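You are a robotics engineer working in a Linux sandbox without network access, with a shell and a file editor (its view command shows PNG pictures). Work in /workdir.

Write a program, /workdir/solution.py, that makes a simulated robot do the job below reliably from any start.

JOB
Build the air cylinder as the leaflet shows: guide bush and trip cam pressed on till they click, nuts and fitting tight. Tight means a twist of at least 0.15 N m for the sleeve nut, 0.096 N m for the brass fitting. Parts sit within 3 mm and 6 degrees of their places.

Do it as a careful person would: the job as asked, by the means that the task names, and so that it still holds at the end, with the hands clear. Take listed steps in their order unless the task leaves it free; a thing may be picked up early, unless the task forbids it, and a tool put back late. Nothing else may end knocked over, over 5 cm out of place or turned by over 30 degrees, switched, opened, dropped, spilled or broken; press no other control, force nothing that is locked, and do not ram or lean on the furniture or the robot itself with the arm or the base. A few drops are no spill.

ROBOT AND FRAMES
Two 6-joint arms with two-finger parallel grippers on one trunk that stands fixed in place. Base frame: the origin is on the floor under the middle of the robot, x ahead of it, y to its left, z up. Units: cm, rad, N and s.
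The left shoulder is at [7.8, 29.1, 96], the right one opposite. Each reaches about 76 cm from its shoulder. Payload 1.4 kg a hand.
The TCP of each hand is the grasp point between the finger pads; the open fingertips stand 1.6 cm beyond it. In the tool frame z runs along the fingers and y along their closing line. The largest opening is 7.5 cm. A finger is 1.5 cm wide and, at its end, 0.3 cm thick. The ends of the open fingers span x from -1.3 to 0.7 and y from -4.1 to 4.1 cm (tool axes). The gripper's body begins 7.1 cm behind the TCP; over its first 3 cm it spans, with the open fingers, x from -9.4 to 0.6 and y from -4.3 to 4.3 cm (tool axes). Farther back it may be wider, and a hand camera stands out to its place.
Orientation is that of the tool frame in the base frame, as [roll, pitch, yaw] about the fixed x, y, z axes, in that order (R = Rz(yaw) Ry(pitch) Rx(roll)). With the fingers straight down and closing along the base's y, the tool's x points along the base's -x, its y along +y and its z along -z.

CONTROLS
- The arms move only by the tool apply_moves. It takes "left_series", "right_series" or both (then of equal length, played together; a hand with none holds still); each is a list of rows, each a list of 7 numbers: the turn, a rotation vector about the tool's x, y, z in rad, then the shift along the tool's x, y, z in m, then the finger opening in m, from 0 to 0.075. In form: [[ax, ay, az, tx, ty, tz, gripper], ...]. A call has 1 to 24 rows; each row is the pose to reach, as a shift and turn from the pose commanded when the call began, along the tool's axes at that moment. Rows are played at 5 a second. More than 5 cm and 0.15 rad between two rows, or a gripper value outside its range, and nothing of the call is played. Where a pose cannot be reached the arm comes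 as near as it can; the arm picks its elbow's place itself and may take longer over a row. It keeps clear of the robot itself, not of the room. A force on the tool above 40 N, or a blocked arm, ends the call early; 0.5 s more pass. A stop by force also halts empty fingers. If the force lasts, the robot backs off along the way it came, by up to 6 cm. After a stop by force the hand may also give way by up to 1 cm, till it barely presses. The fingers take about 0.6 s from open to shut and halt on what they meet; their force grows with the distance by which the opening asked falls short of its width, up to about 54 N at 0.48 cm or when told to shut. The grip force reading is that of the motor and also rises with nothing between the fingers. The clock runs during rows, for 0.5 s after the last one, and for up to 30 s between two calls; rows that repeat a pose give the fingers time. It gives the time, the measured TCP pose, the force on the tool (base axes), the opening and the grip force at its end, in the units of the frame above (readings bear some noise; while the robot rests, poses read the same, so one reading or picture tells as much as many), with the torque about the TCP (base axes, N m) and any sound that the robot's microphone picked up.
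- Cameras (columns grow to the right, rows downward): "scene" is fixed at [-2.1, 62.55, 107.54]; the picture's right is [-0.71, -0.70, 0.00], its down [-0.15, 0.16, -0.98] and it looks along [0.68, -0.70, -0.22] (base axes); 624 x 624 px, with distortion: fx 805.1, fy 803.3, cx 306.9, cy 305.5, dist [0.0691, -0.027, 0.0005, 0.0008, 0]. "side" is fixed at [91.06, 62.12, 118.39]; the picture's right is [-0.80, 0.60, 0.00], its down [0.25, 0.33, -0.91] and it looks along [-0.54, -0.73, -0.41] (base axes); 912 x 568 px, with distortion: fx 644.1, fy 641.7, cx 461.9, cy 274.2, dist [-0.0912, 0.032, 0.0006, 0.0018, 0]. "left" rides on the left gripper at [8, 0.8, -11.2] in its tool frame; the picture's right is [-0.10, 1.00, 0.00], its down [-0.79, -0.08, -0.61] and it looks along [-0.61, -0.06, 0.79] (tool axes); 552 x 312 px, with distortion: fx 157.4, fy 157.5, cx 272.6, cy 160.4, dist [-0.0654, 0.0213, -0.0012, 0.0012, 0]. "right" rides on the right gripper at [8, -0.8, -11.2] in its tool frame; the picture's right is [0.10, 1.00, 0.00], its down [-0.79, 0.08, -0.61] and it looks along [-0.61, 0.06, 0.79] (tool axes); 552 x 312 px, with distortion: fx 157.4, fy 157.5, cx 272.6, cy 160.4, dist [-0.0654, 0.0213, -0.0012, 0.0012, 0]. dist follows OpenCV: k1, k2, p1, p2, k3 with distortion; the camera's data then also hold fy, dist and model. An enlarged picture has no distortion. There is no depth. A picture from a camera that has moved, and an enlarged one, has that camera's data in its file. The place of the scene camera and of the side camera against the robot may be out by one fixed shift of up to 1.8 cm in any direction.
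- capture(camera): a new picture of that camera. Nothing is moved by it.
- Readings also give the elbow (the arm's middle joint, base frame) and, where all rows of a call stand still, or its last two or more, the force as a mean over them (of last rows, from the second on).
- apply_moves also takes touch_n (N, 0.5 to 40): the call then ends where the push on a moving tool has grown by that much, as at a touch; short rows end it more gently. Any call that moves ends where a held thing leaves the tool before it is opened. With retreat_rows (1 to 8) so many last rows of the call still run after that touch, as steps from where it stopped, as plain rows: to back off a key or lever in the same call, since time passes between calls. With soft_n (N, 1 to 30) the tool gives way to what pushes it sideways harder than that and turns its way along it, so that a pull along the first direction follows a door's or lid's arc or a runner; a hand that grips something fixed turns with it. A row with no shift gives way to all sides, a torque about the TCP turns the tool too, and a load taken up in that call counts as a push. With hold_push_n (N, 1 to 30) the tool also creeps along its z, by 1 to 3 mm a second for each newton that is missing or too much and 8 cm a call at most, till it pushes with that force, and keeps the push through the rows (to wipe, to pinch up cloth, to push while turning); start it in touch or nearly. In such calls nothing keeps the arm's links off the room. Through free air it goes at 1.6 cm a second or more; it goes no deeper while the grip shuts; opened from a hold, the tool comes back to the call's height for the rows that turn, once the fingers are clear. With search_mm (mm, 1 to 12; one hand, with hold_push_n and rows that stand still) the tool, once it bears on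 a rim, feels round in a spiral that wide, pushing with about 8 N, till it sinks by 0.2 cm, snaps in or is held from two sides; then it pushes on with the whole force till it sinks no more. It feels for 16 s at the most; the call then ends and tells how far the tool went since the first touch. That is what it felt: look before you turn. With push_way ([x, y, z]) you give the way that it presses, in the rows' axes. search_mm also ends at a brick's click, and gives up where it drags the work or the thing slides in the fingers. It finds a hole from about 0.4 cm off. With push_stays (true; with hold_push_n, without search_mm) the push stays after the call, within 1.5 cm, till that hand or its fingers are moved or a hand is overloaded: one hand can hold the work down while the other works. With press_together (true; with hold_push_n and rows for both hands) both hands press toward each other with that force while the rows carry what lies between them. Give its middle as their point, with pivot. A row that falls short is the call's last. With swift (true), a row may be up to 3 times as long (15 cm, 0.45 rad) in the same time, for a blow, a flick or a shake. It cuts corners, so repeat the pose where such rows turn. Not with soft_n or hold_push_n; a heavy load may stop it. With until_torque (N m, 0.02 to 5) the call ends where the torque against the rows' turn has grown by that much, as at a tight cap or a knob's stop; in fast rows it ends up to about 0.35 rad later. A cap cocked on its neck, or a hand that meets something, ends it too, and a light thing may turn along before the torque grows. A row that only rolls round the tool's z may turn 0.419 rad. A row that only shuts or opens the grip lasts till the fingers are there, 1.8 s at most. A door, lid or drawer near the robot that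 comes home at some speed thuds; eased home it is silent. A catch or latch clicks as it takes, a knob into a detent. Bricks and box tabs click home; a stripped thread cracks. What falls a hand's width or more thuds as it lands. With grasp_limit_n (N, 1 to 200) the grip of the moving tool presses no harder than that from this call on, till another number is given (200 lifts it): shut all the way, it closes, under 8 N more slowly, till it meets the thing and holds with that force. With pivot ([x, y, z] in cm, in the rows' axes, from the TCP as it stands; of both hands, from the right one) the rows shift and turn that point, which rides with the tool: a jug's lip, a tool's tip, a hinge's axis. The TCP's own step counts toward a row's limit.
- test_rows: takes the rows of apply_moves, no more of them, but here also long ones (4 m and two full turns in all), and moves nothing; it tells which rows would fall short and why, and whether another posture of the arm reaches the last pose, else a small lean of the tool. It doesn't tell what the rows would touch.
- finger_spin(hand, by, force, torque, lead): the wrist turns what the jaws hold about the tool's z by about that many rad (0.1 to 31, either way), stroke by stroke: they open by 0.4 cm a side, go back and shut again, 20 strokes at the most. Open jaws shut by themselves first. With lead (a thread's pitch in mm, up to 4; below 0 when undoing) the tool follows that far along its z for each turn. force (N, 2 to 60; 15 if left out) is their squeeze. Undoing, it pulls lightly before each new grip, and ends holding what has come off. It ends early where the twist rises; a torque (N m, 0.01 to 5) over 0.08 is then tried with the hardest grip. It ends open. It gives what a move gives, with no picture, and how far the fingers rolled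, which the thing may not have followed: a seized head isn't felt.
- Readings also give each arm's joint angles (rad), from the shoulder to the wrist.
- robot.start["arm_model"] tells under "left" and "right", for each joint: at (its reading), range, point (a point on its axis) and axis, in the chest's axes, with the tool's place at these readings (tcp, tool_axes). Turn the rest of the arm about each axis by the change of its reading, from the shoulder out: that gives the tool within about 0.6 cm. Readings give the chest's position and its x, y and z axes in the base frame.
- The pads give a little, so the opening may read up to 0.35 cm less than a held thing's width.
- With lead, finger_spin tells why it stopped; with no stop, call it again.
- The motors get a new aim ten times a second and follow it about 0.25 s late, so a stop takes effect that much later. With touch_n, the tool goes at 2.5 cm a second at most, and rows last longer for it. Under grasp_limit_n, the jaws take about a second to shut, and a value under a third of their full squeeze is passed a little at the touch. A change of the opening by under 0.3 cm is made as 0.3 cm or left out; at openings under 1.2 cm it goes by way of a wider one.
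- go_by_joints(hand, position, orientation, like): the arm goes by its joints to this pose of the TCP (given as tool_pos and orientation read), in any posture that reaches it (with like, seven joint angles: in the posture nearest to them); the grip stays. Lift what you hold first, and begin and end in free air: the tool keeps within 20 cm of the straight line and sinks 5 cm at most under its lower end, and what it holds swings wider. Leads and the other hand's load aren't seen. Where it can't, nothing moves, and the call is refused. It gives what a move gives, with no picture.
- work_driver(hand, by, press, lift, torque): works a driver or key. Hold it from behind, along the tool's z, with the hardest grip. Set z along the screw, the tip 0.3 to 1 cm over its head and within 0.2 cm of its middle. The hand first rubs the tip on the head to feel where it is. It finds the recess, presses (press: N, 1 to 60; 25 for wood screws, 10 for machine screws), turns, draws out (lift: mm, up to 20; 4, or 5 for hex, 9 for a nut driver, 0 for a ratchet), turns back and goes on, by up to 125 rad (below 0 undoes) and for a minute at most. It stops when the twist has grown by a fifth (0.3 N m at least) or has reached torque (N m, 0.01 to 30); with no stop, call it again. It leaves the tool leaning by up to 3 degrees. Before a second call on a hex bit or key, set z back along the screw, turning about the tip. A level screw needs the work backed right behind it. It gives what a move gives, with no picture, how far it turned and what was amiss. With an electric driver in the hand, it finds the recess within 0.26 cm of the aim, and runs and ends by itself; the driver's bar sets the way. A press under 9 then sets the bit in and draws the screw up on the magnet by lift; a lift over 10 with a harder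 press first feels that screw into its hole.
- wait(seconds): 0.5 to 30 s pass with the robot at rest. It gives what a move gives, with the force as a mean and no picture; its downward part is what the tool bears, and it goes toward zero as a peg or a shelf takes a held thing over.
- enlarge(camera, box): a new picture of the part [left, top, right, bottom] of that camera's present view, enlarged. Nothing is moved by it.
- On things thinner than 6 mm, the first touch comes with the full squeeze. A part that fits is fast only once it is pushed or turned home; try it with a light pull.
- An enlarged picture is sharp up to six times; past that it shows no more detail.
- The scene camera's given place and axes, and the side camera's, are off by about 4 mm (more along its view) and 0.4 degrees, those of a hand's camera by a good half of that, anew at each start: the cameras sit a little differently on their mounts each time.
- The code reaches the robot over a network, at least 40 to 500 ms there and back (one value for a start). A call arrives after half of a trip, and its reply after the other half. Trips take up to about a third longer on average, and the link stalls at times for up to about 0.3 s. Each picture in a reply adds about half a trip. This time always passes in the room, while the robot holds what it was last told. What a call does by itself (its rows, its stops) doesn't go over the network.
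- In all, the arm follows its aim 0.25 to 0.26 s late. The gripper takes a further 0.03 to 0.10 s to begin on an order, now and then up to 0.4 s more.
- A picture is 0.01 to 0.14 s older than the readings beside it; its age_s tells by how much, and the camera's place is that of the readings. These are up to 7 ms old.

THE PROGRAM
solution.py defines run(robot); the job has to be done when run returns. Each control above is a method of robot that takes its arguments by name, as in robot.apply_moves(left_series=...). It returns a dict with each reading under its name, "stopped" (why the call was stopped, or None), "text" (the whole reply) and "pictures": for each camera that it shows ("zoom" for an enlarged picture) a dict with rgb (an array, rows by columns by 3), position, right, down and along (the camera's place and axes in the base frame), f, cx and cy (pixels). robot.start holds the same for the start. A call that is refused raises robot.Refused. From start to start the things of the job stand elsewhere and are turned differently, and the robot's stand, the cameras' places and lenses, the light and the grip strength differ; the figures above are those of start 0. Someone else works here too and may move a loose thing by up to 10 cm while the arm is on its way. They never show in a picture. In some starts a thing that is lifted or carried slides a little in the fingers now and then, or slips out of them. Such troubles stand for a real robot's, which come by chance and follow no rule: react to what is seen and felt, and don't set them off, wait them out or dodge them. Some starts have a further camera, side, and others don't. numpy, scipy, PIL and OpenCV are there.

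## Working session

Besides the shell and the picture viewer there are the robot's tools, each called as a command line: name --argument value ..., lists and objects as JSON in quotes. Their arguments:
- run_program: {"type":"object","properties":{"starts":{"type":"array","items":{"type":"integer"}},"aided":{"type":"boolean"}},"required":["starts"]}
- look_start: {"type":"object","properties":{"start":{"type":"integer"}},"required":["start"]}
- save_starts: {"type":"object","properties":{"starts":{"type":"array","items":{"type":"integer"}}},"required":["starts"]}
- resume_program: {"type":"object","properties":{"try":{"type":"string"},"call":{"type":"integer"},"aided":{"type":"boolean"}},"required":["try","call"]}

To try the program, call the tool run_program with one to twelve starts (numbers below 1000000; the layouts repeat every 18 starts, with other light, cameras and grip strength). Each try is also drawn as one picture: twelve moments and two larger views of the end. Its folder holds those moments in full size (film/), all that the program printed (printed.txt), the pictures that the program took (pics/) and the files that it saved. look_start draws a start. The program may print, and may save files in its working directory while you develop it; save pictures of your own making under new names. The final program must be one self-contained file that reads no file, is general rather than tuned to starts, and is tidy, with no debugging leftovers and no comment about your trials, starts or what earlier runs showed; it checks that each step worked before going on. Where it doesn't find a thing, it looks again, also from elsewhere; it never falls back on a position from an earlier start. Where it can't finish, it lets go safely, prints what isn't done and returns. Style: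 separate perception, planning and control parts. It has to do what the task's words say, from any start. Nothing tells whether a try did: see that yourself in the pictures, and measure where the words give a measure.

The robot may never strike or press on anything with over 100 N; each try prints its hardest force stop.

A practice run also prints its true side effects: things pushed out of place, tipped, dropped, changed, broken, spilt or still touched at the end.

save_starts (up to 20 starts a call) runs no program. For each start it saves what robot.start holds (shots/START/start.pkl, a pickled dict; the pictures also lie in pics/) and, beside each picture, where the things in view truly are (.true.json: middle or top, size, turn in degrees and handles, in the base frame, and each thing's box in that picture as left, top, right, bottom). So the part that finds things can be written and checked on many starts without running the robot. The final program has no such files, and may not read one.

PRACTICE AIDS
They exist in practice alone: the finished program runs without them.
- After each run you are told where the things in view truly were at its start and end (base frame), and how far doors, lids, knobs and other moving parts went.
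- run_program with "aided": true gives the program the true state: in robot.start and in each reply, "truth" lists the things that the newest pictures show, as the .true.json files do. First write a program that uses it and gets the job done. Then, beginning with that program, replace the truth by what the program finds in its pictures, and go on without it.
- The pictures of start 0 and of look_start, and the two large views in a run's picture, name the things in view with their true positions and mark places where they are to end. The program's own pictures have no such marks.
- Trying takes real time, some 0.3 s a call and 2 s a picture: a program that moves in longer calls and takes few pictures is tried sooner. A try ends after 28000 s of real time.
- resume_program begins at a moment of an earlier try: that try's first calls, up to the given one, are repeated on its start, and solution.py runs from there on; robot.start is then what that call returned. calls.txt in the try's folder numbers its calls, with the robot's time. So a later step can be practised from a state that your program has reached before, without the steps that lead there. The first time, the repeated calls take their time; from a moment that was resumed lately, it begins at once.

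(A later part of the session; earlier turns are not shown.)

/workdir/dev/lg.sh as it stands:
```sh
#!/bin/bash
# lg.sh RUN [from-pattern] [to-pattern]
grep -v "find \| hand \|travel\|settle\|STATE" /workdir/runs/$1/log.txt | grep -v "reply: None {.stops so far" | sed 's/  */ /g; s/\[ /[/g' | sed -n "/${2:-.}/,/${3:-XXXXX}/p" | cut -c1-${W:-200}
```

```bash
cd /workdir; cat src/75_eyes.py src/80_survey.py src/39_scene.py src/35_fitting.py
```

```text
# =============================================================================================
# Control: taking pictures
# =============================================================================================

def box_around(view, points):
    """The smallest sharp enlargement of a view that holds the points."""
    pixels = view.project(points)
    low, high = pixels.min(0), pixels.max(0)
    half = view.size * np.clip(((high - low) / view.size).max(), 1 / 6, 1) / 2
    middle = np.clip((low + high) / 2, half, view.size - half)
    return np.r_[middle - half, middle + half]


def tiles(view, points, zoom, most):
    """A few enlargements that together hold most of the points that a view shows."""
    pixels = view.project(points[~hidden_by(view.blockers, points, view.eye)])
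    pixels, half = pixels[view.shows(pixels)], view.size / zoom / 2
    middles, boxes = np.clip(pixels, half, view.size - half), []
    while len(boxes) < most and len(pixels) > 0.04 * len(points):
        holds = (np.abs(pixels - middles[:, None]) < 0.94 * half).all(2)
        best = int(np.argmax(holds.sum(1)))
        boxes.append(np.r_[middles[best] - half, middles[best] + half])
        pixels = pixels[~holds[best]]
    return boxes


class Eyes:
    """Takes pictures and gives them as views posed in the kit frame."""

    GOOD_SHARE = 0.42
    LANDMARKS = np.vstack([shape.edge_points(Z_AXIS * 50, 2.0)[0] for shape in (PATTERN, FIXTURE)])

    def __init__(self, rig, scene):
        self.rig, self.scene, self.fixed = rig, scene, {}

    def picture(self, camera, box=None):
        """A picture of a camera, or of a box in its view. A hand's picture also tells where the arm has crept to."""
        if box is None:
            picture = self.rig.call("capture", camera=camera)["pictures"][camera]
        else:
            picture = self.rig.call("enlarge", camera=camera, box=[int(round(edge)) for edge in box])["pictures"]["zoom"]
        for arm in self.rig.arms:
            if arm.side == camera:
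                arm.follow(camera_pose(picture) @ inverse(arm.given_mount))
        return picture

    def enlarge(self, view, box):
        return View(view.camera, self.picture(view.camera, box), view.pose, view.blockers)

    def robot_bodies(self):
        return [body for arm in self.rig.arms for body in arm.bodies()]

    def calibrate_mount(self, arm):
        """Finds how the hand's camera sits against the fingers."""
        layout, pictures, openings = View(arm.side, self.rig.robot.start["pictures"][arm.side], arm.mount), [], []
        for opening in (FULL_OPENING, 5.0, 2.0):
            arm.open(opening)
            half = arm.opening / 2 + 1.2
            box = box_around(layout, [(0, side * half, z) for side in (-1, 1) for z in (-2, 2.6)])
            pictures.append(self.picture(arm.side, box))
            openings.append(arm.opening)
        arm.mount = fit_mount(pictures, openings, arm.mount).pose

    def find_pose(self, views, information, doubt, **bodies):
        """Fits the camera of views; where it may be far off, from several first guesses."""
        guess = views[0].pose
        if doubt > 1.6:
            fits = []
            for shift in ((0, 0, 0), (2, 0, 0), (-2, 0, 0), (0, 2, 0), (0, -2, 0)):
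                views[0].pose = shifted(guess, shift)
                aimed = aim_at_mat(views[0], 0.12) if bodies.get("carried") else views[0].pose
                fits.append(fit_camera(views[:1], aimed, information, narrowing(2.0, 0.15), **bodies))
                if sum(fit.share > max(0.55, fits[-1].share - 0.02) for fit in fits) > 1:
                    break
            guess, doubt = max(fits, key=lambda fit: fit.share).pose, 0.4
        fit = fit_camera(views, guess, information, narrowing(max(doubt, 0.3), 0.07), **bodies)
        if fit.share < 0.55:
            loose = fit_camera(views, guess, information / 9, narrowing(max(2 * doubt, 0.7), 0.07), **bodies)
            fit = loose if loose.share > fit.share + 0.05 else fit
        return fit

    def steady_views(self, arm, choose_boxes, blockers):
        """A hand camera's whole picture and the enlargements that choose_boxes(view) asks for, all from one place."""
        for _ in range(2):
            picture, first_pose = self.picture(arm.side), arm.pose
            wide = View(arm.side, picture, first_pose @ arm.mount, blockers)
            views = [wide] + [self.enlarge(wide, box) for box in choose_boxes(wide)]
            if norm((arm.pose - first_pose)[:3, 3]) < 0.06 or len(views) > 3:
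                break
        return views

    def from_hand(self, arm, choose_boxes):
        """Views of a hand's camera, as steady_views gives them. The arm's kinematics learn from them."""
        own = finger_bodies(np.eye(4), arm.opening) + [(PALM, np.eye(4))]
        load = [(arm.held.kind.shape, arm.held_pose)] if arm.held else []
        others = self.rig.other(arm).bodies()
        views = self.steady_views(arm, choose_boxes, others + [(shape, arm.pose @ place) for shape, place in own])

        angles, camera = arm.angles, arm.pose @ arm.mount
        lever = np.eye(6)
        lever[:3, 3:] = -cross_matrix(camera[:3, 3] - arm.pose[:3, 3])
        covariance = lever @ arm.kinematics.uncertainty(angles) @ lever.T
        doubt = 2.5 * Fit(camera, covariance, 0, 0).spread_at(camera[:3, 3] * [1, 1, 0] + 10 * camera[:3, 2] * [1, 1, 0])
        views[0].pose, views[0].blockers = camera, others
        fit = self.find_pose(views, np.linalg.inv(covariance), doubt, **self.scene.landmarks_and_occluders(),
                             carried=[(shape, inverse(arm.mount) @ place) for shape, place in own + load])
        note("hand", arm.side, "doubt %.2f share %.2f found %d" % (doubt, fit.share, fit.found), difference(fit.pose, camera))
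        if fit.share > self.GOOD_SHARE and fit.found > 40:
            back = np.linalg.inv(lever)
            arm.kinematics.learn(angles, fit.pose @ inverse(arm.mount), back @ fit.covariance @ back.T)
        tool = arm.pose
        for view in views:
            view.pose, view.blockers = tool @ arm.mount, others + [(shape, tool @ place) for shape, place in own]
        return views

    def overview(self, camera, kit_origin, area):
        """A fixed camera's views of an area; none while its pose cannot be found from them."""
        picture, known = self.picture(camera), self.fixed.get(camera)
        given = shifted(camera_pose(picture), -kit_origin)
        wide = View(camera, picture, known.pose if known else given, self.robot_bodies())
        views = [wide] + [self.enlarge(wide, box) for box in tiles(wide, area, 2.2, 3)]
        if not known:
            fit = self.find_pose(views, stiffness(2.5, 0.01), 3.0)
            note("fixed", camera, "share %.2f found %d" % (fit.share, fit.found), difference(fit.pose, given))
            if fit.share < self.GOOD_SHARE or fit.found < 150:
                return []
            for view in views:
                view.pose = fit.pose
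            self.fixed[camera] = wide
        return views

    def from_fixed(self, points):
        """Enlarged views of points from those fixed cameras that see some of them."""
        views, blockers = [], self.robot_bodies()
        for wide in self.fixed.values():
            wide.blockers = blockers
            if (wide.shows(wide.project(points)) & ~hidden_by(blockers, points, wide.eye)).mean() > 0.15:
                views.append(self.enlarge(wide, box_around(wide, points)))
        return views

    def on(self, arm, points):
        """Views of points, from an arm's hand and from the fixed cameras. High over the mat, the hand's camera
        also takes a closer look at the fixture, to be sure of its own place."""
        def choose_boxes(wide):
            boxes = [box_around(wide, points)] if wide.shows(wide.project(points)).any() else []
            return boxes + tiles(wide, self.LANDMARKS, 3, int(points[:, 2].mean() > 8))

        return self.from_hand(arm, choose_boxes) + self.from_fixed(points)


# =============================================================================================
# Control: looking over the table, and at single parts
# =============================================================================================

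class Surveyor:
    """Takes the arms about the table, and keeps the scene up to date from their cameras."""

    AREA = grid(np.arange(-24, 22, 2), np.arange(-34, 35, 2))
    COLUMN = grid((-4, 0, 4), (-8, -4, 0, 4), range(2, 20, 3))
    OUTLOOKS = [((-12, 16, 0), (0.35, -0.1, -1)), ((0, 16, 0), (0.1, -0.6, -1)), ((6, 14, 0), (0.7, 0.1, -1))]

    def __init__(self, rig, eyes, scene, kit_origin):
        self.rig, self.eyes, self.scene, self.kit_origin = rig, eyes, scene, kit_origin
        pictures = rig.robot.start["pictures"]
        self.cameras = [camera for camera in pictures if camera not in ("left", "right")]
        places = [np.array(pictures[camera]["position"]) - kit_origin for camera in self.cameras]
        watched = np.vstack([self.AREA[::3], grid(range(-6, 7, 2), range(-6, 7, 2), [15])])
        self.parking = {arm: parking_angles(arm.body, places, watched) for arm in rig.arms}
        table_things = Shape().add_box((-25, 30), (-50, 60), (-1, 15)).add_box((18, 40), (-25, 25), (-1, 28))
        trunk = Shape().add_box((-8, 17.5), (-45, 45), (78, 88)).add_box((-5, 5), (-5, 5), (80, 160))
        self.unexplored = [(table_things, np.eye(4)), (trunk, frame(-kit_origin))]
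        self.uncalibrated, self.random = list(rig.arms), np.random.default_rng(0)

    def obstacles(self, arm):
        return Obstacles([*self.unexplored, (MAT, np.eye(4)), (TABLE, np.eye(4)), *self.scene.bodies(),
                          *self.rig.other(arm).bodies()])

    def go(self, arm, angles, opening=FULL_OPENING):
        """Takes an arm to a posture, with the other one parked; if it is empty, with an opening."""
        self.park(self.rig.other(arm))
        obstacles = self.obstacles(arm)
        if not arm.held and abs(opening - arm.opening) > 0.15:
            if any(obstacles.clearance(arm.body.finger_clouds(arm.pose, width)) < 0.3
                   for width in np.linspace(arm.opening, opening, 6)):
                self.park(arm)
            arm.open(opening)
        arm.travel(angles, obstacles)

    def park(self, arm):
        if np.abs(arm.angles - self.parking[arm]).max() > 0.15:
            arm.travel(self.parking[arm], self.obstacles(arm))

    def look_from(self, arm, points, distance, direction, occluders=()):
        """Takes a hand's camera to where it sees points along about a direction. Tells whether it could."""
        self.park(self.rig.other(arm))
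        angles = viewpoint(arm.body, arm.mount, np.atleast_2d(points), distance, direction, self.obstacles(arm), occluders)
        if angles is not None:
            self.go(arm, angles)
        return angles is not None

    def hand_views(self, arm, again):
        """Views of an arm's half of the table; when they are taken again, from other places and of the cylinder too."""
        mirror, views = np.array([1, np.sign(arm.chain.base[1]), 1]), []
        for target, direction in self.OUTLOOKS:
            shift, turn = self.random.uniform(-1, 1, (2, 3)) * [[4, 4, 0], [0.25, 0.25, 0]] * again
            if self.look_from(arm, target * mirror + shift, 38, direction * mirror + turn):
                if arm in self.uncalibrated:
                    self.eyes.calibrate_mount(arm)
                    self.uncalibrated.remove(arm)
                    arm.open(FULL_OPENING)
                views += self.eyes.from_hand(arm, lambda wide: tiles(wide, self.AREA, 3, 4))
        if again and self.look_from(arm, Z_AXIS * 9, 28, (0.5, -0.6, -0.8) * mirror):
            views += self.eyes.from_hand(arm, lambda wide: [box_around(wide, self.COLUMN)])
        self.park(arm)
        return views

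    def survey(self):
        """Looks over the whole table with all cameras."""
        views = [view for arm in self.rig.arms for view in self.hand_views(arm, again=not self.unexplored)]
        for camera in self.cameras:
            views += self.eyes.overview(camera, self.kit_origin, self.AREA)
        if self.unexplored:
            self.scene.room += find_room(views, self.kit_origin)
            self.unexplored = []
        else:
            views += self.eyes.from_fixed(self.COLUMN)
        trace_survey(self, views)
        self.scene.update(views)


class Inspector:
    """Finds from close by how a part lies, or how it sits in the fingers."""

    def __init__(self, eyes, scene, surveyor):
        self.eyes, self.scene, self.surveyor = eyes, scene, surveyor

    @staticmethod
    def least_merit(part):
        """How clear a part's edges have to be; less so for one that has been hard to find."""
        return max(0.46, 0.58 - 0.04 * part.misses)

    @staticmethod
    def around(kind, poses, slack):
        return np.vstack([transform(pose, kind.corners + slack * unit(kind.corners)) for pose in poses])

    def look(self, arm, part, poses, shift=0.15, turn=0.06):
        """Looks for a part that should be near one of some poses, and notes where it is. Tells whether it was seen."""
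        part.pose = poses[0]
        views = self.eyes.on(arm, self.around(part.kind, poses, 0.6 + 1.5 * shift))
        pose, merit = likeliest(part.kind, poses, views, self.scene.bodies(part), shift, turn)
        note("lying", part.kind.name, "merit %.2f" % merit, difference(pose, poses[0]), trace_truth(part.kind, pose))
        part.inspected = merit > self.least_merit(part)
        part.pose = pose if part.inspected else poses[0]
        return part.inspected

    def look_again(self, arm, part, poses):
        """Looks for a part from elsewhere and in a wider round. If it isn't there, it has to be searched for."""
        way = poses[0][:3, 3] - (arm.pose @ arm.mount)[:3, 3]
        direction = heading(np.arctan2(way[1], way[0]) - np.copysign(0.8, arm.chain.base[1])) * 0.7 - Z_AXIS
        occluders = self.scene.bodies(part)
        arm = next((either for either in (arm, arm.rig.other(arm))
                    if self.surveyor.look_from(either, part.kind.crown(poses[0]), 20, direction, occluders)), arm)
        if not self.look(arm, part, poses, 0.45, 0.2):
            part.doubted, part.misses = True, part.misses + 1
            raise Setback(f"the {part.kind.name} is not where it should be")

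    def see_held(self, arm, place=None, shift=0.25, turn=0.1):
        """Finds how the held part sits in the fingers, and how the guide to a place stands.

        Tells whether the part was made out, or else is hidden.
        """
        part, guide = arm.held, place and self.scene.guide_to(place)
        points = self.around(part.kind, [arm.pose @ arm.held_pose], 0.8)
        if place and points[:, 2].min() > place.mouth - 1:
            points = np.vstack([points, circle_points(2.0, 8) + [*place.pose[:2, 3], place.mouth - 1]])
        views, tool, best, best_merit = self.eyes.on(arm, points), arm.pose, None, -1
        for spreads in (((shift, 0.1, shift), (0.03, turn, 0.03)), ((0.6, 0.2, 0.6), 0.3)):
            fit, merit = refit(part.kind, tool @ arm.held_pose, views, self.scene.bodies(), *spreads, tool[:3, :3])
            note("held", part.kind.name, "merit %.2f n %d" % (merit, fit.expected), difference(inverse(tool) @ fit.pose, arm.held_pose), trace_truth(part.kind, fit.pose))
            if merit > best_merit + 0.15:
                best, best_merit = fit.pose, merit
            if not 0 < merit < 0.8:
                break
        if best_merit < self.least_merit(part):
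            return best_merit == 0
        arm.held_pose = inverse(tool) @ best
        if guide:
            fit, merit = refit(guide.kind, guide.pose, views, [*self.scene.bodies(guide), (part.kind.shape, best)], 0.1, 0.015)
            note("guide", guide.kind.name, "merit %.2f n %d" % (merit, fit.expected), difference(fit.pose, guide.pose), trace_truth(guide.kind, fit.pose))
            guide.pose = fit.pose if merit > self.least_merit(guide) else guide.pose
        return True


# =============================================================================================
# Perception: what is known of the scene
# =============================================================================================

class Part:
    """One part of the kit. Its pose is None while it is held or lost, its place None while it is loose.

    An inspected pose was seen from close by, a doubted one was not borne out, and a fast part is pressed
    or screwed on. It is counted how often the part was dropped, not seen where it should be, searched
    for in vain and let go in its place.
    """

    def __init__(self, kind, pose=None):
        self.kind, self.pose, self.place = kind, pose, None
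        self.inspected = self.doubted = self.fast = False
        self.losses = self.misses = self.vain_searches = self.insertions = 0


class Scene:
    """The things round the robot."""

    SEARCH_ORDER = (RING, SPRING, CAP, CAM, FITTING, BUSH, NUT, BARREL, PISTON, WASHER)

    def __init__(self):
        self.room = [(FIXTURE, np.eye(4)), (SHIRTS, np.eye(4))]
        pegs = iter(WASHER_PEGS)
        self.parts = [Part(place.kind, WASHER.standing(*next(pegs), PEG_TOP) if place.kind is WASHER else None)
                      for place in PLACES]

    def loose(self):
        return [part for part in self.parts if part.place is None]

    def needs_search(self):
        return any(part.doubted or (part.pose is None and part.vain_searches < 2) for part in self.loose())

    def part_in(self, place):
        return next((part for part in self.parts if part.place is place), None)

    def bodies(self, *without):
        return self.room + [(part.kind.shape, part.pose) for part in self.parts
                            if part.pose is not None and part not in without]

    def landmarks_and_occluders(self):
        landmarks = [(part.kind.shape, part.pose) for part in self.parts if part.place and part.kind in (CAP, BARREL)]
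        known = [FIXTURE, *(shape for shape, _ in landmarks)]
        return dict(landmarks=landmarks, occluders=[body for body in self.bodies() if body[0] not in known])

    def guide_to(self, place):
        return next((part for part in self.parts if part.kind is place.guide), None)

    def guide_offset(self, place, height):
        """How far the part that guides another one to a place is off the cylinder's axis, at about a height."""
        guide = self.guide_to(place)
        if not guide:
            return np.zeros(3)
        along = np.clip(height - guide.pose[2, 3], -guide.kind.height / 2, guide.kind.height / 2)
        return np.clip(transform(guide.pose, Z_AXIS * along * guide.pose[2, 2]), -0.3, 0.3) * [1, 1, 0]

    def update(self, views):
        """Checks the loose parts against views of the whole table, and finds those that are lost or have moved."""
        def in_doubt(part):
            if part.doubted or part.pose is None:
                return True
            fit, merit = refit(part.kind, part.pose, views, self.bodies(part), 0.2, 0.08)
            note("check", part.kind.name, "merit %.2f n %d" % (merit, fit.expected), fit.pose[:3, 3])
            return 0 < merit < 0.5 and fit.expected > 40

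        doubted = list(filter(in_doubt, self.loose()))
        finder = PartFinder(views, self.bodies(*doubted))
        for kind in sorted({part.kind for part in doubted}, key=self.SEARCH_ORDER.index):
            parts = [part for part in doubted if part.kind is kind]
            poses = finder.find(kind, len(parts))
            if len(poses) < len(parts) and any(part.losses or part.insertions for part in parts):
                poses += PartFinder(views, finder.bodies, perched=True).find(kind, len(parts) - len(poses))
            poses += [part.pose for part in parts if part.pose is not None
                      and all(norm(part.pose[:3, 3] - pose[:3, 3]) > 1.5 for pose in poses)]
            for part, pose in zip(parts, itertools.chain(poses, itertools.repeat(None))):
                part.pose, part.inspected, part.doubted = pose, False, False
                part.vain_searches = part.vain_searches + 1 if pose is None else 0


# =============================================================================================
# Perception: the parts
# =============================================================================================

def views_of(views, point, radius, occluders):
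    """Of each group of views from one place the one that shows a ball best, the sharpest first.

    Their blockers are all the bodies that may hide some of the ball.
    """
    best = {}
    for view in views:
        scale, pixel = view.scale_at(point), view.project(point)
        margin = min(pixel.min(), (view.size - 1 - pixel).min()) / scale
        merit = scale * np.clip(0.5 + 0.5 * margin / radius, 0, 1) ** 2
        if margin > -0.3 * radius and merit > best.get(tuple(view.eye), (0, None))[0]:
            best[tuple(view.eye)] = merit, copy.copy(view)
    for _, view in best.values():
        view.blockers = [(shape, pose) for shape, pose in [*view.blockers, *occluders]
                         if shape.hulls_between(*transform(inverse(pose), [view.eye, point]), radius + 1)]
    return [view for _, view in sorted(best.values(), key=lambda entry: -entry[0])]


def fill_coils(view, pose):
    """Makes a view show the red coils of a spring as one solid, since only that has a steady outline."""
    red, green, blue = np.log(cv2.GaussianBlur(view.rgb.astype(np.float32), (0, 0), 0.7) + 12).transpose(2, 0, 1)
    redness = np.clip(red - green + np.minimum(blue - green, 0.1), 0, 0.35)
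    low, high = view.project(transform(pose, np.outer((-0.6, 0.6), Z_AXIS)))
    reach = np.clip((high - low) / 2, -60, 60).round().astype(int)
    stroke = cv2.line(np.zeros(2 * np.abs(reach[::-1]) + 1, np.uint8), np.abs(reach) - reach, np.abs(reach) + reach, 1)
    view.tone = np.dstack([250 * cv2.morphologyEx(redness, cv2.MORPH_CLOSE, stroke)] * 3)


def views_for(kind, views, pose, occluders):
    """The views to fit a part of a kind to, when it is about at a pose. The spring shows through the barrel."""
    occluders = [body for body in occluders if kind is not SPRING or body[0] is not BARREL.shape]
    views = views_of(views, pose[:3, 3], kind.radius, occluders)
    for view in views if kind is SPRING else ():
        fill_coils(view, pose)
    return views


def fit_part(shape, pose, views, tolerances, information, prior=None, pixel_spacing=4):
    """Fits a part's edges to the views. information is that of the prior pose, or else of pose."""
    def find_marks(candidate, tolerance):
        return [marks for view in views
                for marks in body_marks(view, shape, candidate, [], tolerance, pixel_spacing=pixel_spacing)]

    return align(pose, find_marks, tolerances, information, prior)


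def refit(kind, pose, views, occluders, shift, turn, axes=None):
    """Finds a part that should be at a pose, to within these spreads along and about the given axes.

    Gives the Fit and its merit, which is about 1 where the edges are as clear as usual, and 0 where
    so little of the part is in sight that anything might pass for it.
    """
    def merit(fit):
        return fit.share / kind.clarity * min(1, fit.expected / 60)

    views, information = views_for(kind, views, pose, occluders), stiffness(shift, turn, axes)
    tolerances = narrowing(min(0.6, 1.5 * np.max(shift) + 0.5 * np.max(turn) * kind.radius), 0.05)
    best = fit_part(kind.shape, pose, views, tolerances, information)
    scatter, random = np.linalg.cholesky(np.linalg.inv(information)), np.random.default_rng(0)
    for _ in range(10):
        if merit(best) > 0.95:
            break
        start = moved(pose, 1.5 * scatter @ random.normal(size=6))
        best = max(best, fit_part(kind.shape, start, views, tolerances, information, pose), key=merit)
    trace_fit(kind, best, views)
    in_sight = any(len(visible_edges(view, kind.shape, best.pose, [], 0.1)[0]) > 40 for view in views)
    return best, merit(best) * in_sight


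def likeliest(kind, poses, views, occluders, shift, turn):
    """Refits a part to poses, the most probable first, till one is plainly right. Gives a pose and its merit."""
    found = []
    for pose in poses:
        fit, merit = refit(kind, pose, views, occluders, shift, turn)
        if not found or merit > found[-1][1] + 0.08:
            found.append((fit.pose, merit))
        if merit > 0.88:
            break
    return found[-1]
```

```bash
cd /workdir; W=180 dev/lg.sh 024_start51 "STEP 5 " "STEP 99 " | grep -v "peck" | head -100
```

```text
1434 398 #326 STEP 5 put in a front cap
1434 398 #326 misfit front cap 84.67 
1435 398 #326 PLAN front cap 0.4 [l t19 l20 r2 c0.0 at [-9.9 18.7 1.6]] [l t20 l20 r7 c0.4 at [0. 0. 12.8]]
1447 404 #332 lying front cap merit 0.76 [0.014 -0.009 0.004 0.001 -0.004 -0. ] | at [-9.9 18.69 1.59] tilt 0.1 | true [-9.9 18.7 1.6] tilt 0
1454 409 #334 grip width 5.76 of 5.80 force 59.2
1479 415 #341 held front cap merit 0.79 n 1770 [-0.281 -0.01 0.025 0.007 0.32 0.002] | at [1.8 0.63 21.41] tilt 13.3 | true [1.8 0.6 21.4] tilt 13
1481 415 #341 held front cap merit 0.28 n 1978 [-0.024 0.008 0.311 0.009 0.14 0.001] | at [1.68 0.65 21.04] tilt 2.9 | true [1.8 0.6 21.4] tilt 13
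1543 436 #350 reply: stopped in row 8 (left hand): the force on the tool changed by as much as was asked; the commanded pose now lies on the row's line, as far along as the tool go
1569 440 #357 held front cap merit 0.15 n 1769 [0.423 -0.098 -0.192 0.081 -0.018 -0.007] | at [4.32 -0.84 15.37] tilt 20.4 | true [5.2 -0.7 15.6] tilt 36
1577 440 #357 held front cap merit 0.27 n 1737 [1.042 -0.407 -0.525 -0.191 0.086 0.034] | at [3.71 -1.24 15.1 ] tilt 10.5 | true [5.2 -0.7 15.6] tilt 36
1577 440 #357 insert 0 miss [5.161 -0.852 2.855] tilt 0.31 F [3.0, 3.9, 19.9]
1611 448 #363 held front cap merit 0.14 n 1986 [-0.045 0.054 -0.353 0.012 -0.069 -0.034] | at [0.81 0.23 18.32] tilt 12.4 | true [1.4 0.1 17.7] tilt 43
1616 448 #363 held front cap merit 0.23 n 1674 [-0.531 -0.05 -0.829 -0.817 -0.637 -0.009] | at [0.82 0.17 19. ] tilt 51.4 | true [1.4 0.1 17.7] tilt 43
1702 480 #376 reply: stopped in row 9 (left hand): the force on the tool changed by as much as was asked; the commanded pose now lies on the row's line, as far along as the tool go
1713 484 #378 reply: stopped in row 7 (left hand): the force on the tool changed by as much as was asked; the commanded pose now lies on the row's line, as far along as the tool go
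1724 484 #383 held front cap merit 0.15 n 1500 [-0.11 0.071 0.05 -0.082 0.042 -0.085] | at [5.84 -0.59 16.21] tilt 24.0 | true [6.2 -0.6 16.2] tilt 28
1730 484 #383 held front cap merit 0.26 n 1250 [0.329 -0.268 -1.263 0.257 -0.453 0.47 ] | at [4.53 -1.07 16.46] tilt 51.9 | true [6.2 -0.6 16.2] tilt 28
1730 484 #383 insert 1 miss [6.461 -0.832 3.513] tilt 0.46 F [0.4, 0.5, 2.6]
1772 494 #389 held front cap merit 0.19 n 2031 [0.01 -0.016 0.009 0.003 -0.056 -0.034] | at [3.97 -0.3 17.85] tilt 27.4 | true [4.4 -0.3 17.8] tilt 30
1788 494 #389 held front cap merit 0.27 n 1567 [-0.222 0.222 -1.077 0.339 -0.704 0.381] | at [3.11 -0.05 18.55] tilt 63.7 | true [4.4 -0.3 17.8] tilt 30
1814 507 #391 reply: None {'heard': 'thud'}
1834 516 #397 reply: stopped in row 5 (left hand): the force on the tool changed by as much as was asked; the commanded pose now lies on the row's line, as far along as the tool go
1872 535 #404 reply: stopped in row 6 (left hand): the force on the tool changed by as much as was asked; the commanded pose now lies on the row's line, as far along as the tool go
1885 535 #409 held front cap merit 0.17 n 1985 [0.08 -0.095 -0.071 -0.006 0.042 0.001] | at [-0.69 -0.59 16.82] tilt 23.0 | true [-0.2 -0.5 16.9] tilt 29
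1892 535 #409 held front cap merit 0.20 n 2048 [0.28 0.126 0.832 0.118 -0.081 -0.367] | at [-0. -0.39 16.19] tilt 40.3 | true [-0.2 -0.5 16.9] tilt 29
1892 535 #409 insert 2 miss [0.067 -0.642 4.195] tilt 0.44 F [-4.6, 0.9, 5.6]
1915 544 #410 SETBACK the front cap does not go in
1916 544 #410 FROM HAND front cap spills [l t11 l38 r4 c0.0 at [-5.5 18. 3.1]]
1921 547 #411 SETBACK the left arm was stopped on its way
1921 547 #411 FROM HAND front cap spills [l t11 l38 r4 c0.0 at [-5.5 18. 3.1]]
1928 551 #412 reply: stopped in row 14 (left hand): the held thing left the tool; the commanded pose is now the measured one {'heard': 'thud'}
1929 553 #413 SETBACK the front cap slipped out of the fingers
2004 591 #466 check guide bush merit 1.02 n 602 [-0.282 30.413 0.148]
2004 591 #466 check washer merit 1.29 n 323 [-12.513 7.799 1.078]
2006 591 #466 check washer merit 0.55 n 359 [-12.438 2.647 1.284]
2006 591 #466 check washer merit 1.08 n 289 [-12.527 -2.681 1.074]
2006 591 #466 check washer merit 1.21 n 288 [-12.514 -7.805 1.077]
2006 591 #466 check sleeve nut merit 1.09 n 655 [5.605 -23.226 1.081]
2006 591 #466 check sleeve nut merit 1.00 n 565 [-17.562 -22.402 1.085]
2008 591 #466 check sleeve nut merit 0.92 n 612 [7.472 -6.971 1.063]
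2008 591 #466 check sleeve nut merit 1.00 n 555 [-18.826 -3.514 1.084]
2008 591 #466 check trip cam merit 1.36 n 446 [-11.214 -22.301 1.206]
2009 591 #466 check brass fitting merit 1.00 n 613 [-18.853 7.479 0.862]
2020 591 #466 misfit front cap 55.66 
2021 591 #466 PLAN front cap 0.5 [l t26 l20 r4 c0.0 at [4.7 13.1 2. ]] [l t20 l20 r7 c0.5 at [0. 0. 12.8]]
2043 612 #472 lying front cap merit 0.82 [-0.005 -0.026 -0.013 -0.002 -0.003 -0. ] | at [4.72 13.06 2. ] tilt 7.5 | true [4.7 13.1 2. ] tilt 7
2049 620 #475 grip width 5.76 of 5.80 force 59.5
2054 623 #477 reply: stopped in row 4 (left hand): the held thing left the tool; the commanded pose is now the measured one {}
2055 625 #478 SETBACK the front cap slipped out of the fingers
2556 664 #529 check guide bush merit 0.97 n 461 [-0.302 30.403 0.143]
2556 664 #529 check washer merit 1.29 n 237 [-12.516 7.798 1.074]
2558 664 #529 check washer merit 0.55 n 234 [-12.255 2.736 0.867]
2559 664 #529 check washer merit 1.09 n 289 [-12.526 -2.68 1.072]
2559 664 #529 check washer merit 1.20 n 300 [-12.512 -7.805 1.077]
2559 664 #529 check sleeve nut merit 1.09 n 687 [5.604 -23.233 1.087]
2560 664 #529 check sleeve nut merit 0.97 n 546 [-17.562 -22.4 1.088]
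2563 664 #529 check sleeve nut merit 0.89 n 612 [7.473 -6.982 1.067]
2563 664 #529 check sleeve nut merit 0.99 n 520 [-18.824 -3.529 1.079]
2563 664 #529 check trip cam merit 1.37 n 473 [-11.214 -22.303 1.207]
2563 664 #529 check brass fitting merit 1.01 n 614 [-18.862 7.463 0.865]
2573 664 #529 misfit front cap 54.68 
2574 664 #529 PLAN front cap 2.0 [l t28 l20 r2 c0.1 at [5.4 12.5 2. ]] [l t20 l20 r7 c2.0 at [0. 0. 12.8]]
2588 671 #535 lying front cap merit 0.82 [-0.005 -0.018 -0.014 -0.003 -0.004 -0. ] | at [5.43 12.52 2.02] tilt 8.7 | true [5.4 12.5 2. ] tilt 9
2594 679 #537 grip width 5.76 of 5.80 force 58.9
2613 687 #545 held front cap merit 0.80 n 2080 [-0.019 -0.009 -0.068 -0.007 -0.003 -0.001] | at [-0. 0.1 19.55] tilt 0.5 | true [0. 0.1 19.5] tilt 0
2639 703 #555 held front cap merit 0.76 n 1735 [0.007 0.004 -0.016 -0.002 0.001 0.002] | at [-0.02 -0.06 12.98] tilt 0.9 | true [0. -0.1 12.9] tilt 1
2642 703 #555 held front cap merit 0.76 n 1736 [0.007 0.004 -0.017 -0.001 0.001 0.002] | at [-0.02 -0.06 12.98] tilt 0.9 | true [0. -0.1 12.9] tilt 1
2642 703 #555 insert 0 miss [-0.034 -0.044 0.175] tilt 0.02 F [-0.1, 0.9, -1.5]
2666 714 #562 lying front cap merit 0.43 [0.129 1.015 5.29 0.252 -0.008 -0.005] | at [0.13 1.02 18.09] tilt 14.4 | true [0. -0.1 5.4] tilt 0
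2687 729 #569 lying front cap merit 0.26 [0.169 0.638 -0.072 0.337 -0.073 0.127] | at [0.17 0.64 12.73] tilt 19.8 | true [0. -0.1 5.4] tilt 0
2687 729 #569 SETBACK the front cap is not where it should be
2789 795 #622 check guide bush merit 1.06 n 573 [-0.28 30.408 0.149]
2789 795 #622 check washer merit 1.23 n 328 [-12.508 7.799 1.074]
2791 795 #622 check washer merit 0.59 n 303 [-12.841 2.799 1.184]
2791 795 #622 check washer merit 1.06 n 316 [-12.526 -2.676 1.077]
2791 795 #622 check washer merit 1.20 n 328 [-12.514 -7.796 1.078]
2791 795 #622 check sleeve nut merit 1.09 n 731 [5.612 -23.224 1.085]
2791 795 #622 check sleeve nut merit 1.00 n 407 [-17.574 -22.411 1.091]
2793 795 #622 check sleeve nut merit 0.87 n 603 [7.469 -6.978 1.073]
2793 795 #622 check sleeve nut merit 1.00 n 428 [-18.839 -3.516 1.079]
2794 795 #622 check trip cam merit 1.37 n 516 [-11.212 -22.302 1.206]
2794 795 #622 check brass fitting merit 1.02 n 529 [-18.862 7.466 0.859]
2867 795 #622 misfit front cap 29.62 
2870 795 #622 PLAN front cap 3.6 [l t60 l60 r16 c2.6 at [-0. -0. 5.4]] [l t59 l60 r7 c0.8 at [0. 0. 12.8]]
2904 836 #628 lying front cap merit 0.82 [-0.015 -0.023 0.005 -0.002 0. -0.002] | at [-0.04 -0.06 5.4 ] tilt 0.2 | true [0. -0.1 5.4] tilt 0
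2914 849 #631 reply: stopped in row 10 (left hand): the force on the tool changed by as much as was asked; the commanded pose now lies on the row's line, as far along as the tool g
2920 853 #632 SETBACK the fingers met something on their way down
2920 853 #632 misfit front cap 29.60 
2925 853 #632 PLAN front cap 3.5 [r t60 l60 r16 c2.6 at [-0. -0.1 5.4]] [r t59 l60 r7 c0.8 at [0. 0. 12.8]]
2949 868 #639 lying front cap merit 0.82 [-0.001 0.001 0. 0. 0. -0. ] | at [-0.04 -0.06 5.4 ] tilt 0.2 | true [0. -0.1 5.4] tilt 0
2962 885 #642 reply: stopped in row 10 (right hand): the force on the tool changed by as much as was asked; the commanded pose now lies on the row's line, as far along as the tool 
2967 890 #643 SETBACK the fingers met something on their way down
2967 890 #643 misfit front cap 29.60 
2971 890 #643 PLAN front cap 3.6 [r t60 l60 r16 c2.6 at [-0. -0.1 5.4]] [r t59 l60 r7 c0.8 at [0. 0. 12.8]]
2986 898 #648 lying front cap merit 0.77 [-0. 0.121 0.001 0.003 -0.001 -0.001] | at [-0.04 0.06 5.4 ] tilt 0.4 | true [0. -0. 5.4] tilt 0
3000 915 #653 grip width 5.76 of 5.80 force 59.7
3023 921 #660 held front cap merit 0.83 n 1418 [-0.083 0.019 -0.052 -0.003 0.002 0.006] | at [-0.04 -0.1 19.3 ] tilt 1.0 | true [0. -0.2 19.3] tilt 1
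3054 939 #671 held front cap merit 0.50 n 1196 [0.14 -0.006 0.189 0. 0.075 -0.006] | at [0.03 0.23 12.56] tilt 4.4 | true [0. -0. 12.2] tilt 1
3056 939 #671 held front cap merit 0.48 n 1200 [-0.102 -0.011 0.127 -0.001 0.15 -0.006] | at [0.04 0.3 12.8 ] tilt 8.7 | true [0. -0. 12.2] tilt 1
3056 939 #671 insert 0 miss [0.009 0.136 -0.027] tilt 0.01 F [0.3, -1.8, -0.9]
```

```bash
cd /workdir; cat dev/tr.py; W=200 dev/lg.sh 024_start51 "STEP 2 " "STEP 5 " | head -70; grep -n "#34[1-9] \|#35[0-7] " runs/024_start51/log.txt | cut -c1-220
```

```text
"""tr.py RUN first last NAME: truth of a thing and tool pose per call"""
exec(open('/workdir/dev/lib.py').read())
run,a,b,name=sys.argv[1],int(sys.argv[2]),int(sys.argv[3]),sys.argv[4]; near=np.array(eval(sys.argv[5])) if len(sys.argv)>5 else None
o=shot(int(run.split('start')[1])%18)[2]; f=open(f'/workdir/runs/{run}/replies.pkl','rb')
while True:
    try: n,c,args,r,cmd=pickle.load(f)
    except EOFError: break
    if a<=n<=b:
        T=[t for t in r.get('truth',[]) if name in t['name']]
        if near is not None and T: T=[min(T,key=lambda t:norm(t['centre']-o-near))]
        if c in('capture','enlarge') and not os.environ.get('ALL'): continue
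        h='left' if 'left_series' in args or args.get('camera')=='left' else 'right'
        P=rpose(r,h); print(n,c[:5],h[0],len(args.get(h+'_series',[])),{k:v for k,v in args.items() if 'series' not in k},'tool',(P[:3,3]-o).round(2),'w',r[h+'_grip_width'],'F',r[h+'_wrist_force'],'T',r[h+'_torque'],(r['stopped'] or '')[:40],r.get('heard',''),[((t['centre']-o).round(2).tolist(),t['yaw'],t['tilt']) for t in T])
 872 206 #143 STEP 2 put in a barrel
 872 206 #143 misfit barrel 91.28 
 912 206 #143 PLAN barrel 2.4 [l t19 l20 r4 c0.0 at [-19.8 18.9 4.1]] [l t20 l20 r10 c2.4 at [0. 0. 10.3]]
 924 220 #149 lying barrel merit 0.99 [-0.037 -0.098 0.022 -0.018 0.013 0. ] | at [-19.82 18.84 4.13] tilt 0.5 | true [-19.8 18.9 4.2] tilt 0
 929 226 #152 grip width 4.36 of 4.40 force 11.5
 946 234 #160 held barrel merit 1.05 n 700 [0.024 -0.069 -0.08 0.015 0.003 -0.005] | at [-0.14 -0.14 20.18] tilt 0.6 | true [-0.1 -0.2 20.2] tilt 1
 957 238 #166 held barrel merit 0.94 n 760 [0.002 0.011 -0.009 -0.002 -0.002 0.001] | at [-0.15 0.1 11.41] tilt 0.3 | true [-0.1 0.1 11.4] tilt 1
 968 241 #175 held barrel merit 0.96 n 786 [0.001 -0.039 -0.004 0.004 0.004 -0.001] | at [-0.11 0.03 10.25] tilt 0.7 | true [-0.1 -0. 10.2] tilt 1
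 968 241 #175 centre [-0.155 0.016 -0.045]
 981 247 #184 held barrel merit 1.06 n 783 [0.008 0.004 -0.002 0. -0.004 -0. ] | at [-0.03 0.08 10.26] tilt 0.6 | true [0. 0.1 10.2] tilt 1
 981 247 #184 centre [-0.07 0.073 -0.039]
 994 254 #193 held barrel merit 1.12 n 780 [0.001 0.004 0.002 0. 0.001 -0. ] | at [0.01 0.13 10.24] tilt 0.8 | true [0. 0.1 10.2] tilt 1
 994 254 #193 centre [-0.049 0.131 -0.063]
1008 260 #202 held barrel merit 1.10 n 781 [-0. 0. 0.004 -0.001 -0. 0.001] | at [-0. 0.09 10.23] tilt 0.8 | true [0. 0.1 10.2] tilt 1
1008 260 #202 insert 0 miss [-0.059 0.091 -0.072] tilt 0.01 F [0.1, -1.1, 0.8]
1017 264 #209 lying barrel merit 1.12 [-0.068 0.001 -0.01 0.003 -0.002 -0. ] | at [-0.07 0. 7.39] tilt 0.2 | true [0. -0. 7.4] tilt 0
1017 264 #209 misfit barrel 0.23 IN
1017 264 #209 STEP 3 put in a piston
1018 264 #209 misfit piston 33.18 
1021 264 #209 PLAN piston 0.0 [l t19 l20 r6 c0.0 at [10.1 11. 6.3]] [l t20 l20 r12 c0.0 at [0. 0. 10.4]]
1046 271 #215 lying piston merit 0.77 [-0.005 0.005 0.021 0.003 0. -0. ] | at [10.1 11. 6.32] tilt 0.3 | true [10.1 11. 6.2] tilt 0
1076 280 #219 grip width 1.12 of 1.16 force 58.9
1164 286 #226 held piston merit 0.89 n 1244 [-0.006 -0.014 -0.038 -0.005 -0.003 0.002] | at [-0.07 -0.1 22.08] tilt 0.5 | true [-0.1 -0.1 22. ] tilt 0
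1164 286 #226 guide barrel merit 1.51 n 148 [0.019 0.026 -0.039 0.001 0.001 0. ] | at [-0.05 0.03 7.35] tilt 0.2 | true [0. -0. 7.4] tilt 0
1183 291 #232 held piston merit 0.81 n 1399 [0.001 0.001 0.012 -0.001 -0.001 0. ] | at [-0.11 0.08 18.49] tilt 0.9 | true [-0.1 0.1 18.4] tilt 1
1184 291 #232 guide barrel merit 1.52 n 143 [0.007 -0.009 -0.02 -0.001 -0.003 -0. ] | at [-0.04 0.02 7.33] tilt 0.2 | true [0. -0. 7.4] tilt 0
1189 298 #235 peck [0. 0.] sunk 0.72 off [0.104 -0.051] F [1.8, -2.0, 0.1] | at [0. -0.01 17.07] tilt 0.7 | true [0.1 -0. 16.9] tilt 1
1208 302 #241 held piston merit 0.92 n 136 [-0.024 0.023 0.065 -0.001 -0.024 0. ] | at [0.24 -0.02 10.49] tilt 0.8 | true [0.2 -0. 10.5] tilt 0
1208 302 #241 insert 0 miss [0.301 -0.088 0.092] tilt 0.01 F [-0.6, -0.3, -0.5]
1221 308 #248 lying piston merit 1.07 [0.156 0.041 0.005 0.003 -0.004 0. ] | at [0.16 0.04 10.41] tilt 0.3 | true [0.1 -0. 10.4] tilt 0
1221 308 #248 misfit piston 0.36 IN
1221 308 #248 STEP 4 put in a spring
1221 308 #248 misfit spring 30.14 
1274 308 #248 PLAN spring 3.0 [l t39 l40 r2 c0.1 at [-9. 25.6 3. ]] [l t40 l40 r11 c2.9 at [0. 0. 10.1]]
1291 332 #254 lying spring merit 1.17 [-0.007 0.012 -0.031 -0.006 0. -0.001] | at [-9.02 25.6 2.97] tilt 0.1 | true [-9. 25.6 3. ] tilt 0
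1295 336 #256 grip width 2.30 of 2.40 force 17.3
1306 342 #263 held spring merit 1.02 n 494 [0.051 -0.013 -0.055 0.007 0.008 -0.006] | at [0.1 0.34 21.08] tilt 0.3 | true [0.1 0.3 21.1] tilt 0
1306 342 #263 guide piston merit 0.86 n 248 [-0.008 0.006 0.009 0. 0. 0. ] | at [0.15 0.05 10.41] tilt 0.3 | true [0.1 -0. 10.4] tilt 0
1318 352 #270 peck [0. 0.] sunk 0.74 off [-0.057 -0.014] F [0.0, 0.1, 0.7] | at [0.06 0.02 18.76] tilt 0.5 | true [0.1 -0. 18.7] tilt 0
1322 357 #271 INJECT lodge
1329 357 #276 held spring merit 0.87 n 473 [-0.023 0.029 -0.037 0.001 -0.009 -0.001] | at [0.14 -0.03 10.1 ] tilt 0.4 | true [0.1 -0.1 10.1] tilt 0
1329 357 #276 centre [-0.242 -0.314 0.003]
1351 365 #286 held spring merit 0.97 n 426 [-0.031 -0.059 0.045 -0.007 0.005 0.006] | at [0.38 0.29 9.95] tilt 0.5 | true [0.4 0.3 9.9] tilt 1
1351 365 #286 centre [-0.01 0.031 -0.146]
1358 365 #291 held spring merit 0.95 n 431 [-0.004 -0.011 0.012 -0.003 0.004 0.003] | at [0.38 0.28 9.95] tilt 0.6 | true [0.4 0.3 9.9] tilt 1
1358 365 #291 insert 0 miss [0.359 0.295 -0.148] tilt 0.01 F [-2.4, 1.3, -0.1]
1369 370 #297 held spring merit 1.03 n 500 [0.051 0.045 -0.019 0.007 -0.003 -0.006] | at [0.2 0.24 20.13] tilt 0.4 | true [0.2 0.2 20.1] tilt 0
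1371 370 #297 guide piston merit 0.88 n 212 [-0.021 0.022 -0.011 -0.001 0.001 0. ] | at [0.13 0.07 10.4 ] tilt 0.2 | true [0.1 -0. 10.4] tilt 0
1377 377 #301 peck [0. 0.] sunk 0.75 off [0.014 0.018] F [0.2, -1.3, 0.3] | at [0.12 0.08 18.75] tilt 0.4 | true [0.1 -0. 18.8] tilt 0
1390 382 #307 held spring merit 0.92 n 472 [-0.02 0.022 -0.033 0.003 -0.009 -0.002] | at [0.16 -0.06 10.23] tilt 0.6 | true [0.2 -0.1 10.2] tilt 0
1390 382 #307 centre [0.014 -0.166 0.127]
1403 386 #314 held spring merit 0.92 n 472 [-0.004 0.007 -0.017 0.004 -0.003 -0.003] | at [0.17 0.17 10.06] tilt 0.8 | true [0.2 0.1 10. ] tilt 0
1403 386 #314 centre [0.007 0.054 -0.042]
1411 386 #319 held spring merit 0.90 n 471 [0. 0.003 0.001 -0.004 0.005 0.003] | at [0.17 0.18 10.04] tilt 0.5 | true [0.2 0.1 10. ] tilt 0
1411 386 #319 insert 1 miss [0.15 0.162 -0.058] tilt 0.01 F [0.5, -0.7, -0.4]
1434 398 #326 lying spring merit 1.20 [0.074 -0.002 -0.055 0.004 -0.004 0.002] | at [0.07 -0. 8.54] tilt 0.3 | true [0.1 -0. 8.6] tilt 0
1434 398 #326 misfit spring 0.08 IN
1434 398 #326 STEP 5 put in a front cap
233:1479  415 #341 held front cap merit 0.79 n 1770 [-0.281 -0.01   0.025  0.007  0.32   0.002] | at [ 1.8   0.63 21.41] tilt 13.3 | true [ 1.8  0.6 21.4] tilt 13
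234:1481  415 #341 held front cap merit 0.28 n 1978 [-0.024  0.008  0.311  0.009  0.14   0.001] | at [ 1.68  0.65 21.04] tilt 2.9 | true [ 1.8  0.6 21.4] tilt 13
235:1501  423 #342 settle left [-1.94   0.142 -1.284]
236:1506  424 #343 settle left [0.14  0.601 0.181]
237:1511  426 #344 settle left [0.079 0.557 0.196]
238:1515  427 #345 settle left [0.138 0.456 0.121]
239:1519  429 #346 settle left [0.175 0.394 0.074]
240:1527  431 #348 peck [0. 0.] sunk 0.34 off [ 0.166 -0.26 ] F [6.8, 0.6, 10.6] | at [ 0.17 -0.23 17.94] tilt 5.7 | true [ 1.  -0.2 18.2] tilt 42
241:1535  434 #349 peck [0.22 0.  ] sunk 0.41 off [ 0.038 -0.12 ] F [6.5, 1.5, 10.0] | at [ 0.26 -0.09 17.85] tilt 5.2 | true [ 1.1 -0.  18.1] tilt 42
242:1543  436 #350    reply: stopped in row 8 (left hand): the force on the tool changed by as much as was asked; the commanded pose now lies on the row's line, as far along as the tool got {}
243:1549  438 #351 peck [0.22 0.  ] sunk 0.69 off [ 2.233 -0.444] F [2.3, 1.0, 6.5] | at [ 2.66 -0.38 16.32] tilt 12.1 | true [ 3.2 -0.2 16.4] tilt 40
244:1560  440 #355 hand left doubt 0.19 share 0.48 found 358 [ 0.42   0.126  0.269 -0.004 -0.014  0.011]
245:1569  440 #357 held front cap merit 0.15 n 1769 [ 0.423 -0.098 -0.192  0.081 -0.018 -0.007] | at [ 4.32 -0.84 15.37] tilt 20.4 | true [ 5.2 -0.7 15.6] tilt 36
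246:1577  440 #357 held front cap merit 0.27 n 1737 [ 1.042 -0.407 -0.525 -0.191  0.086  0.034] | at [ 3.71 -1.24 15.1 ] tilt 10.5 | true [ 5.2 -0.7 15.6] tilt 36
247:1577  440 #357 insert 0 miss [ 5.161 -0.852  2.855] tilt 0.31 F [3.0, 3.9, 19.9]
```

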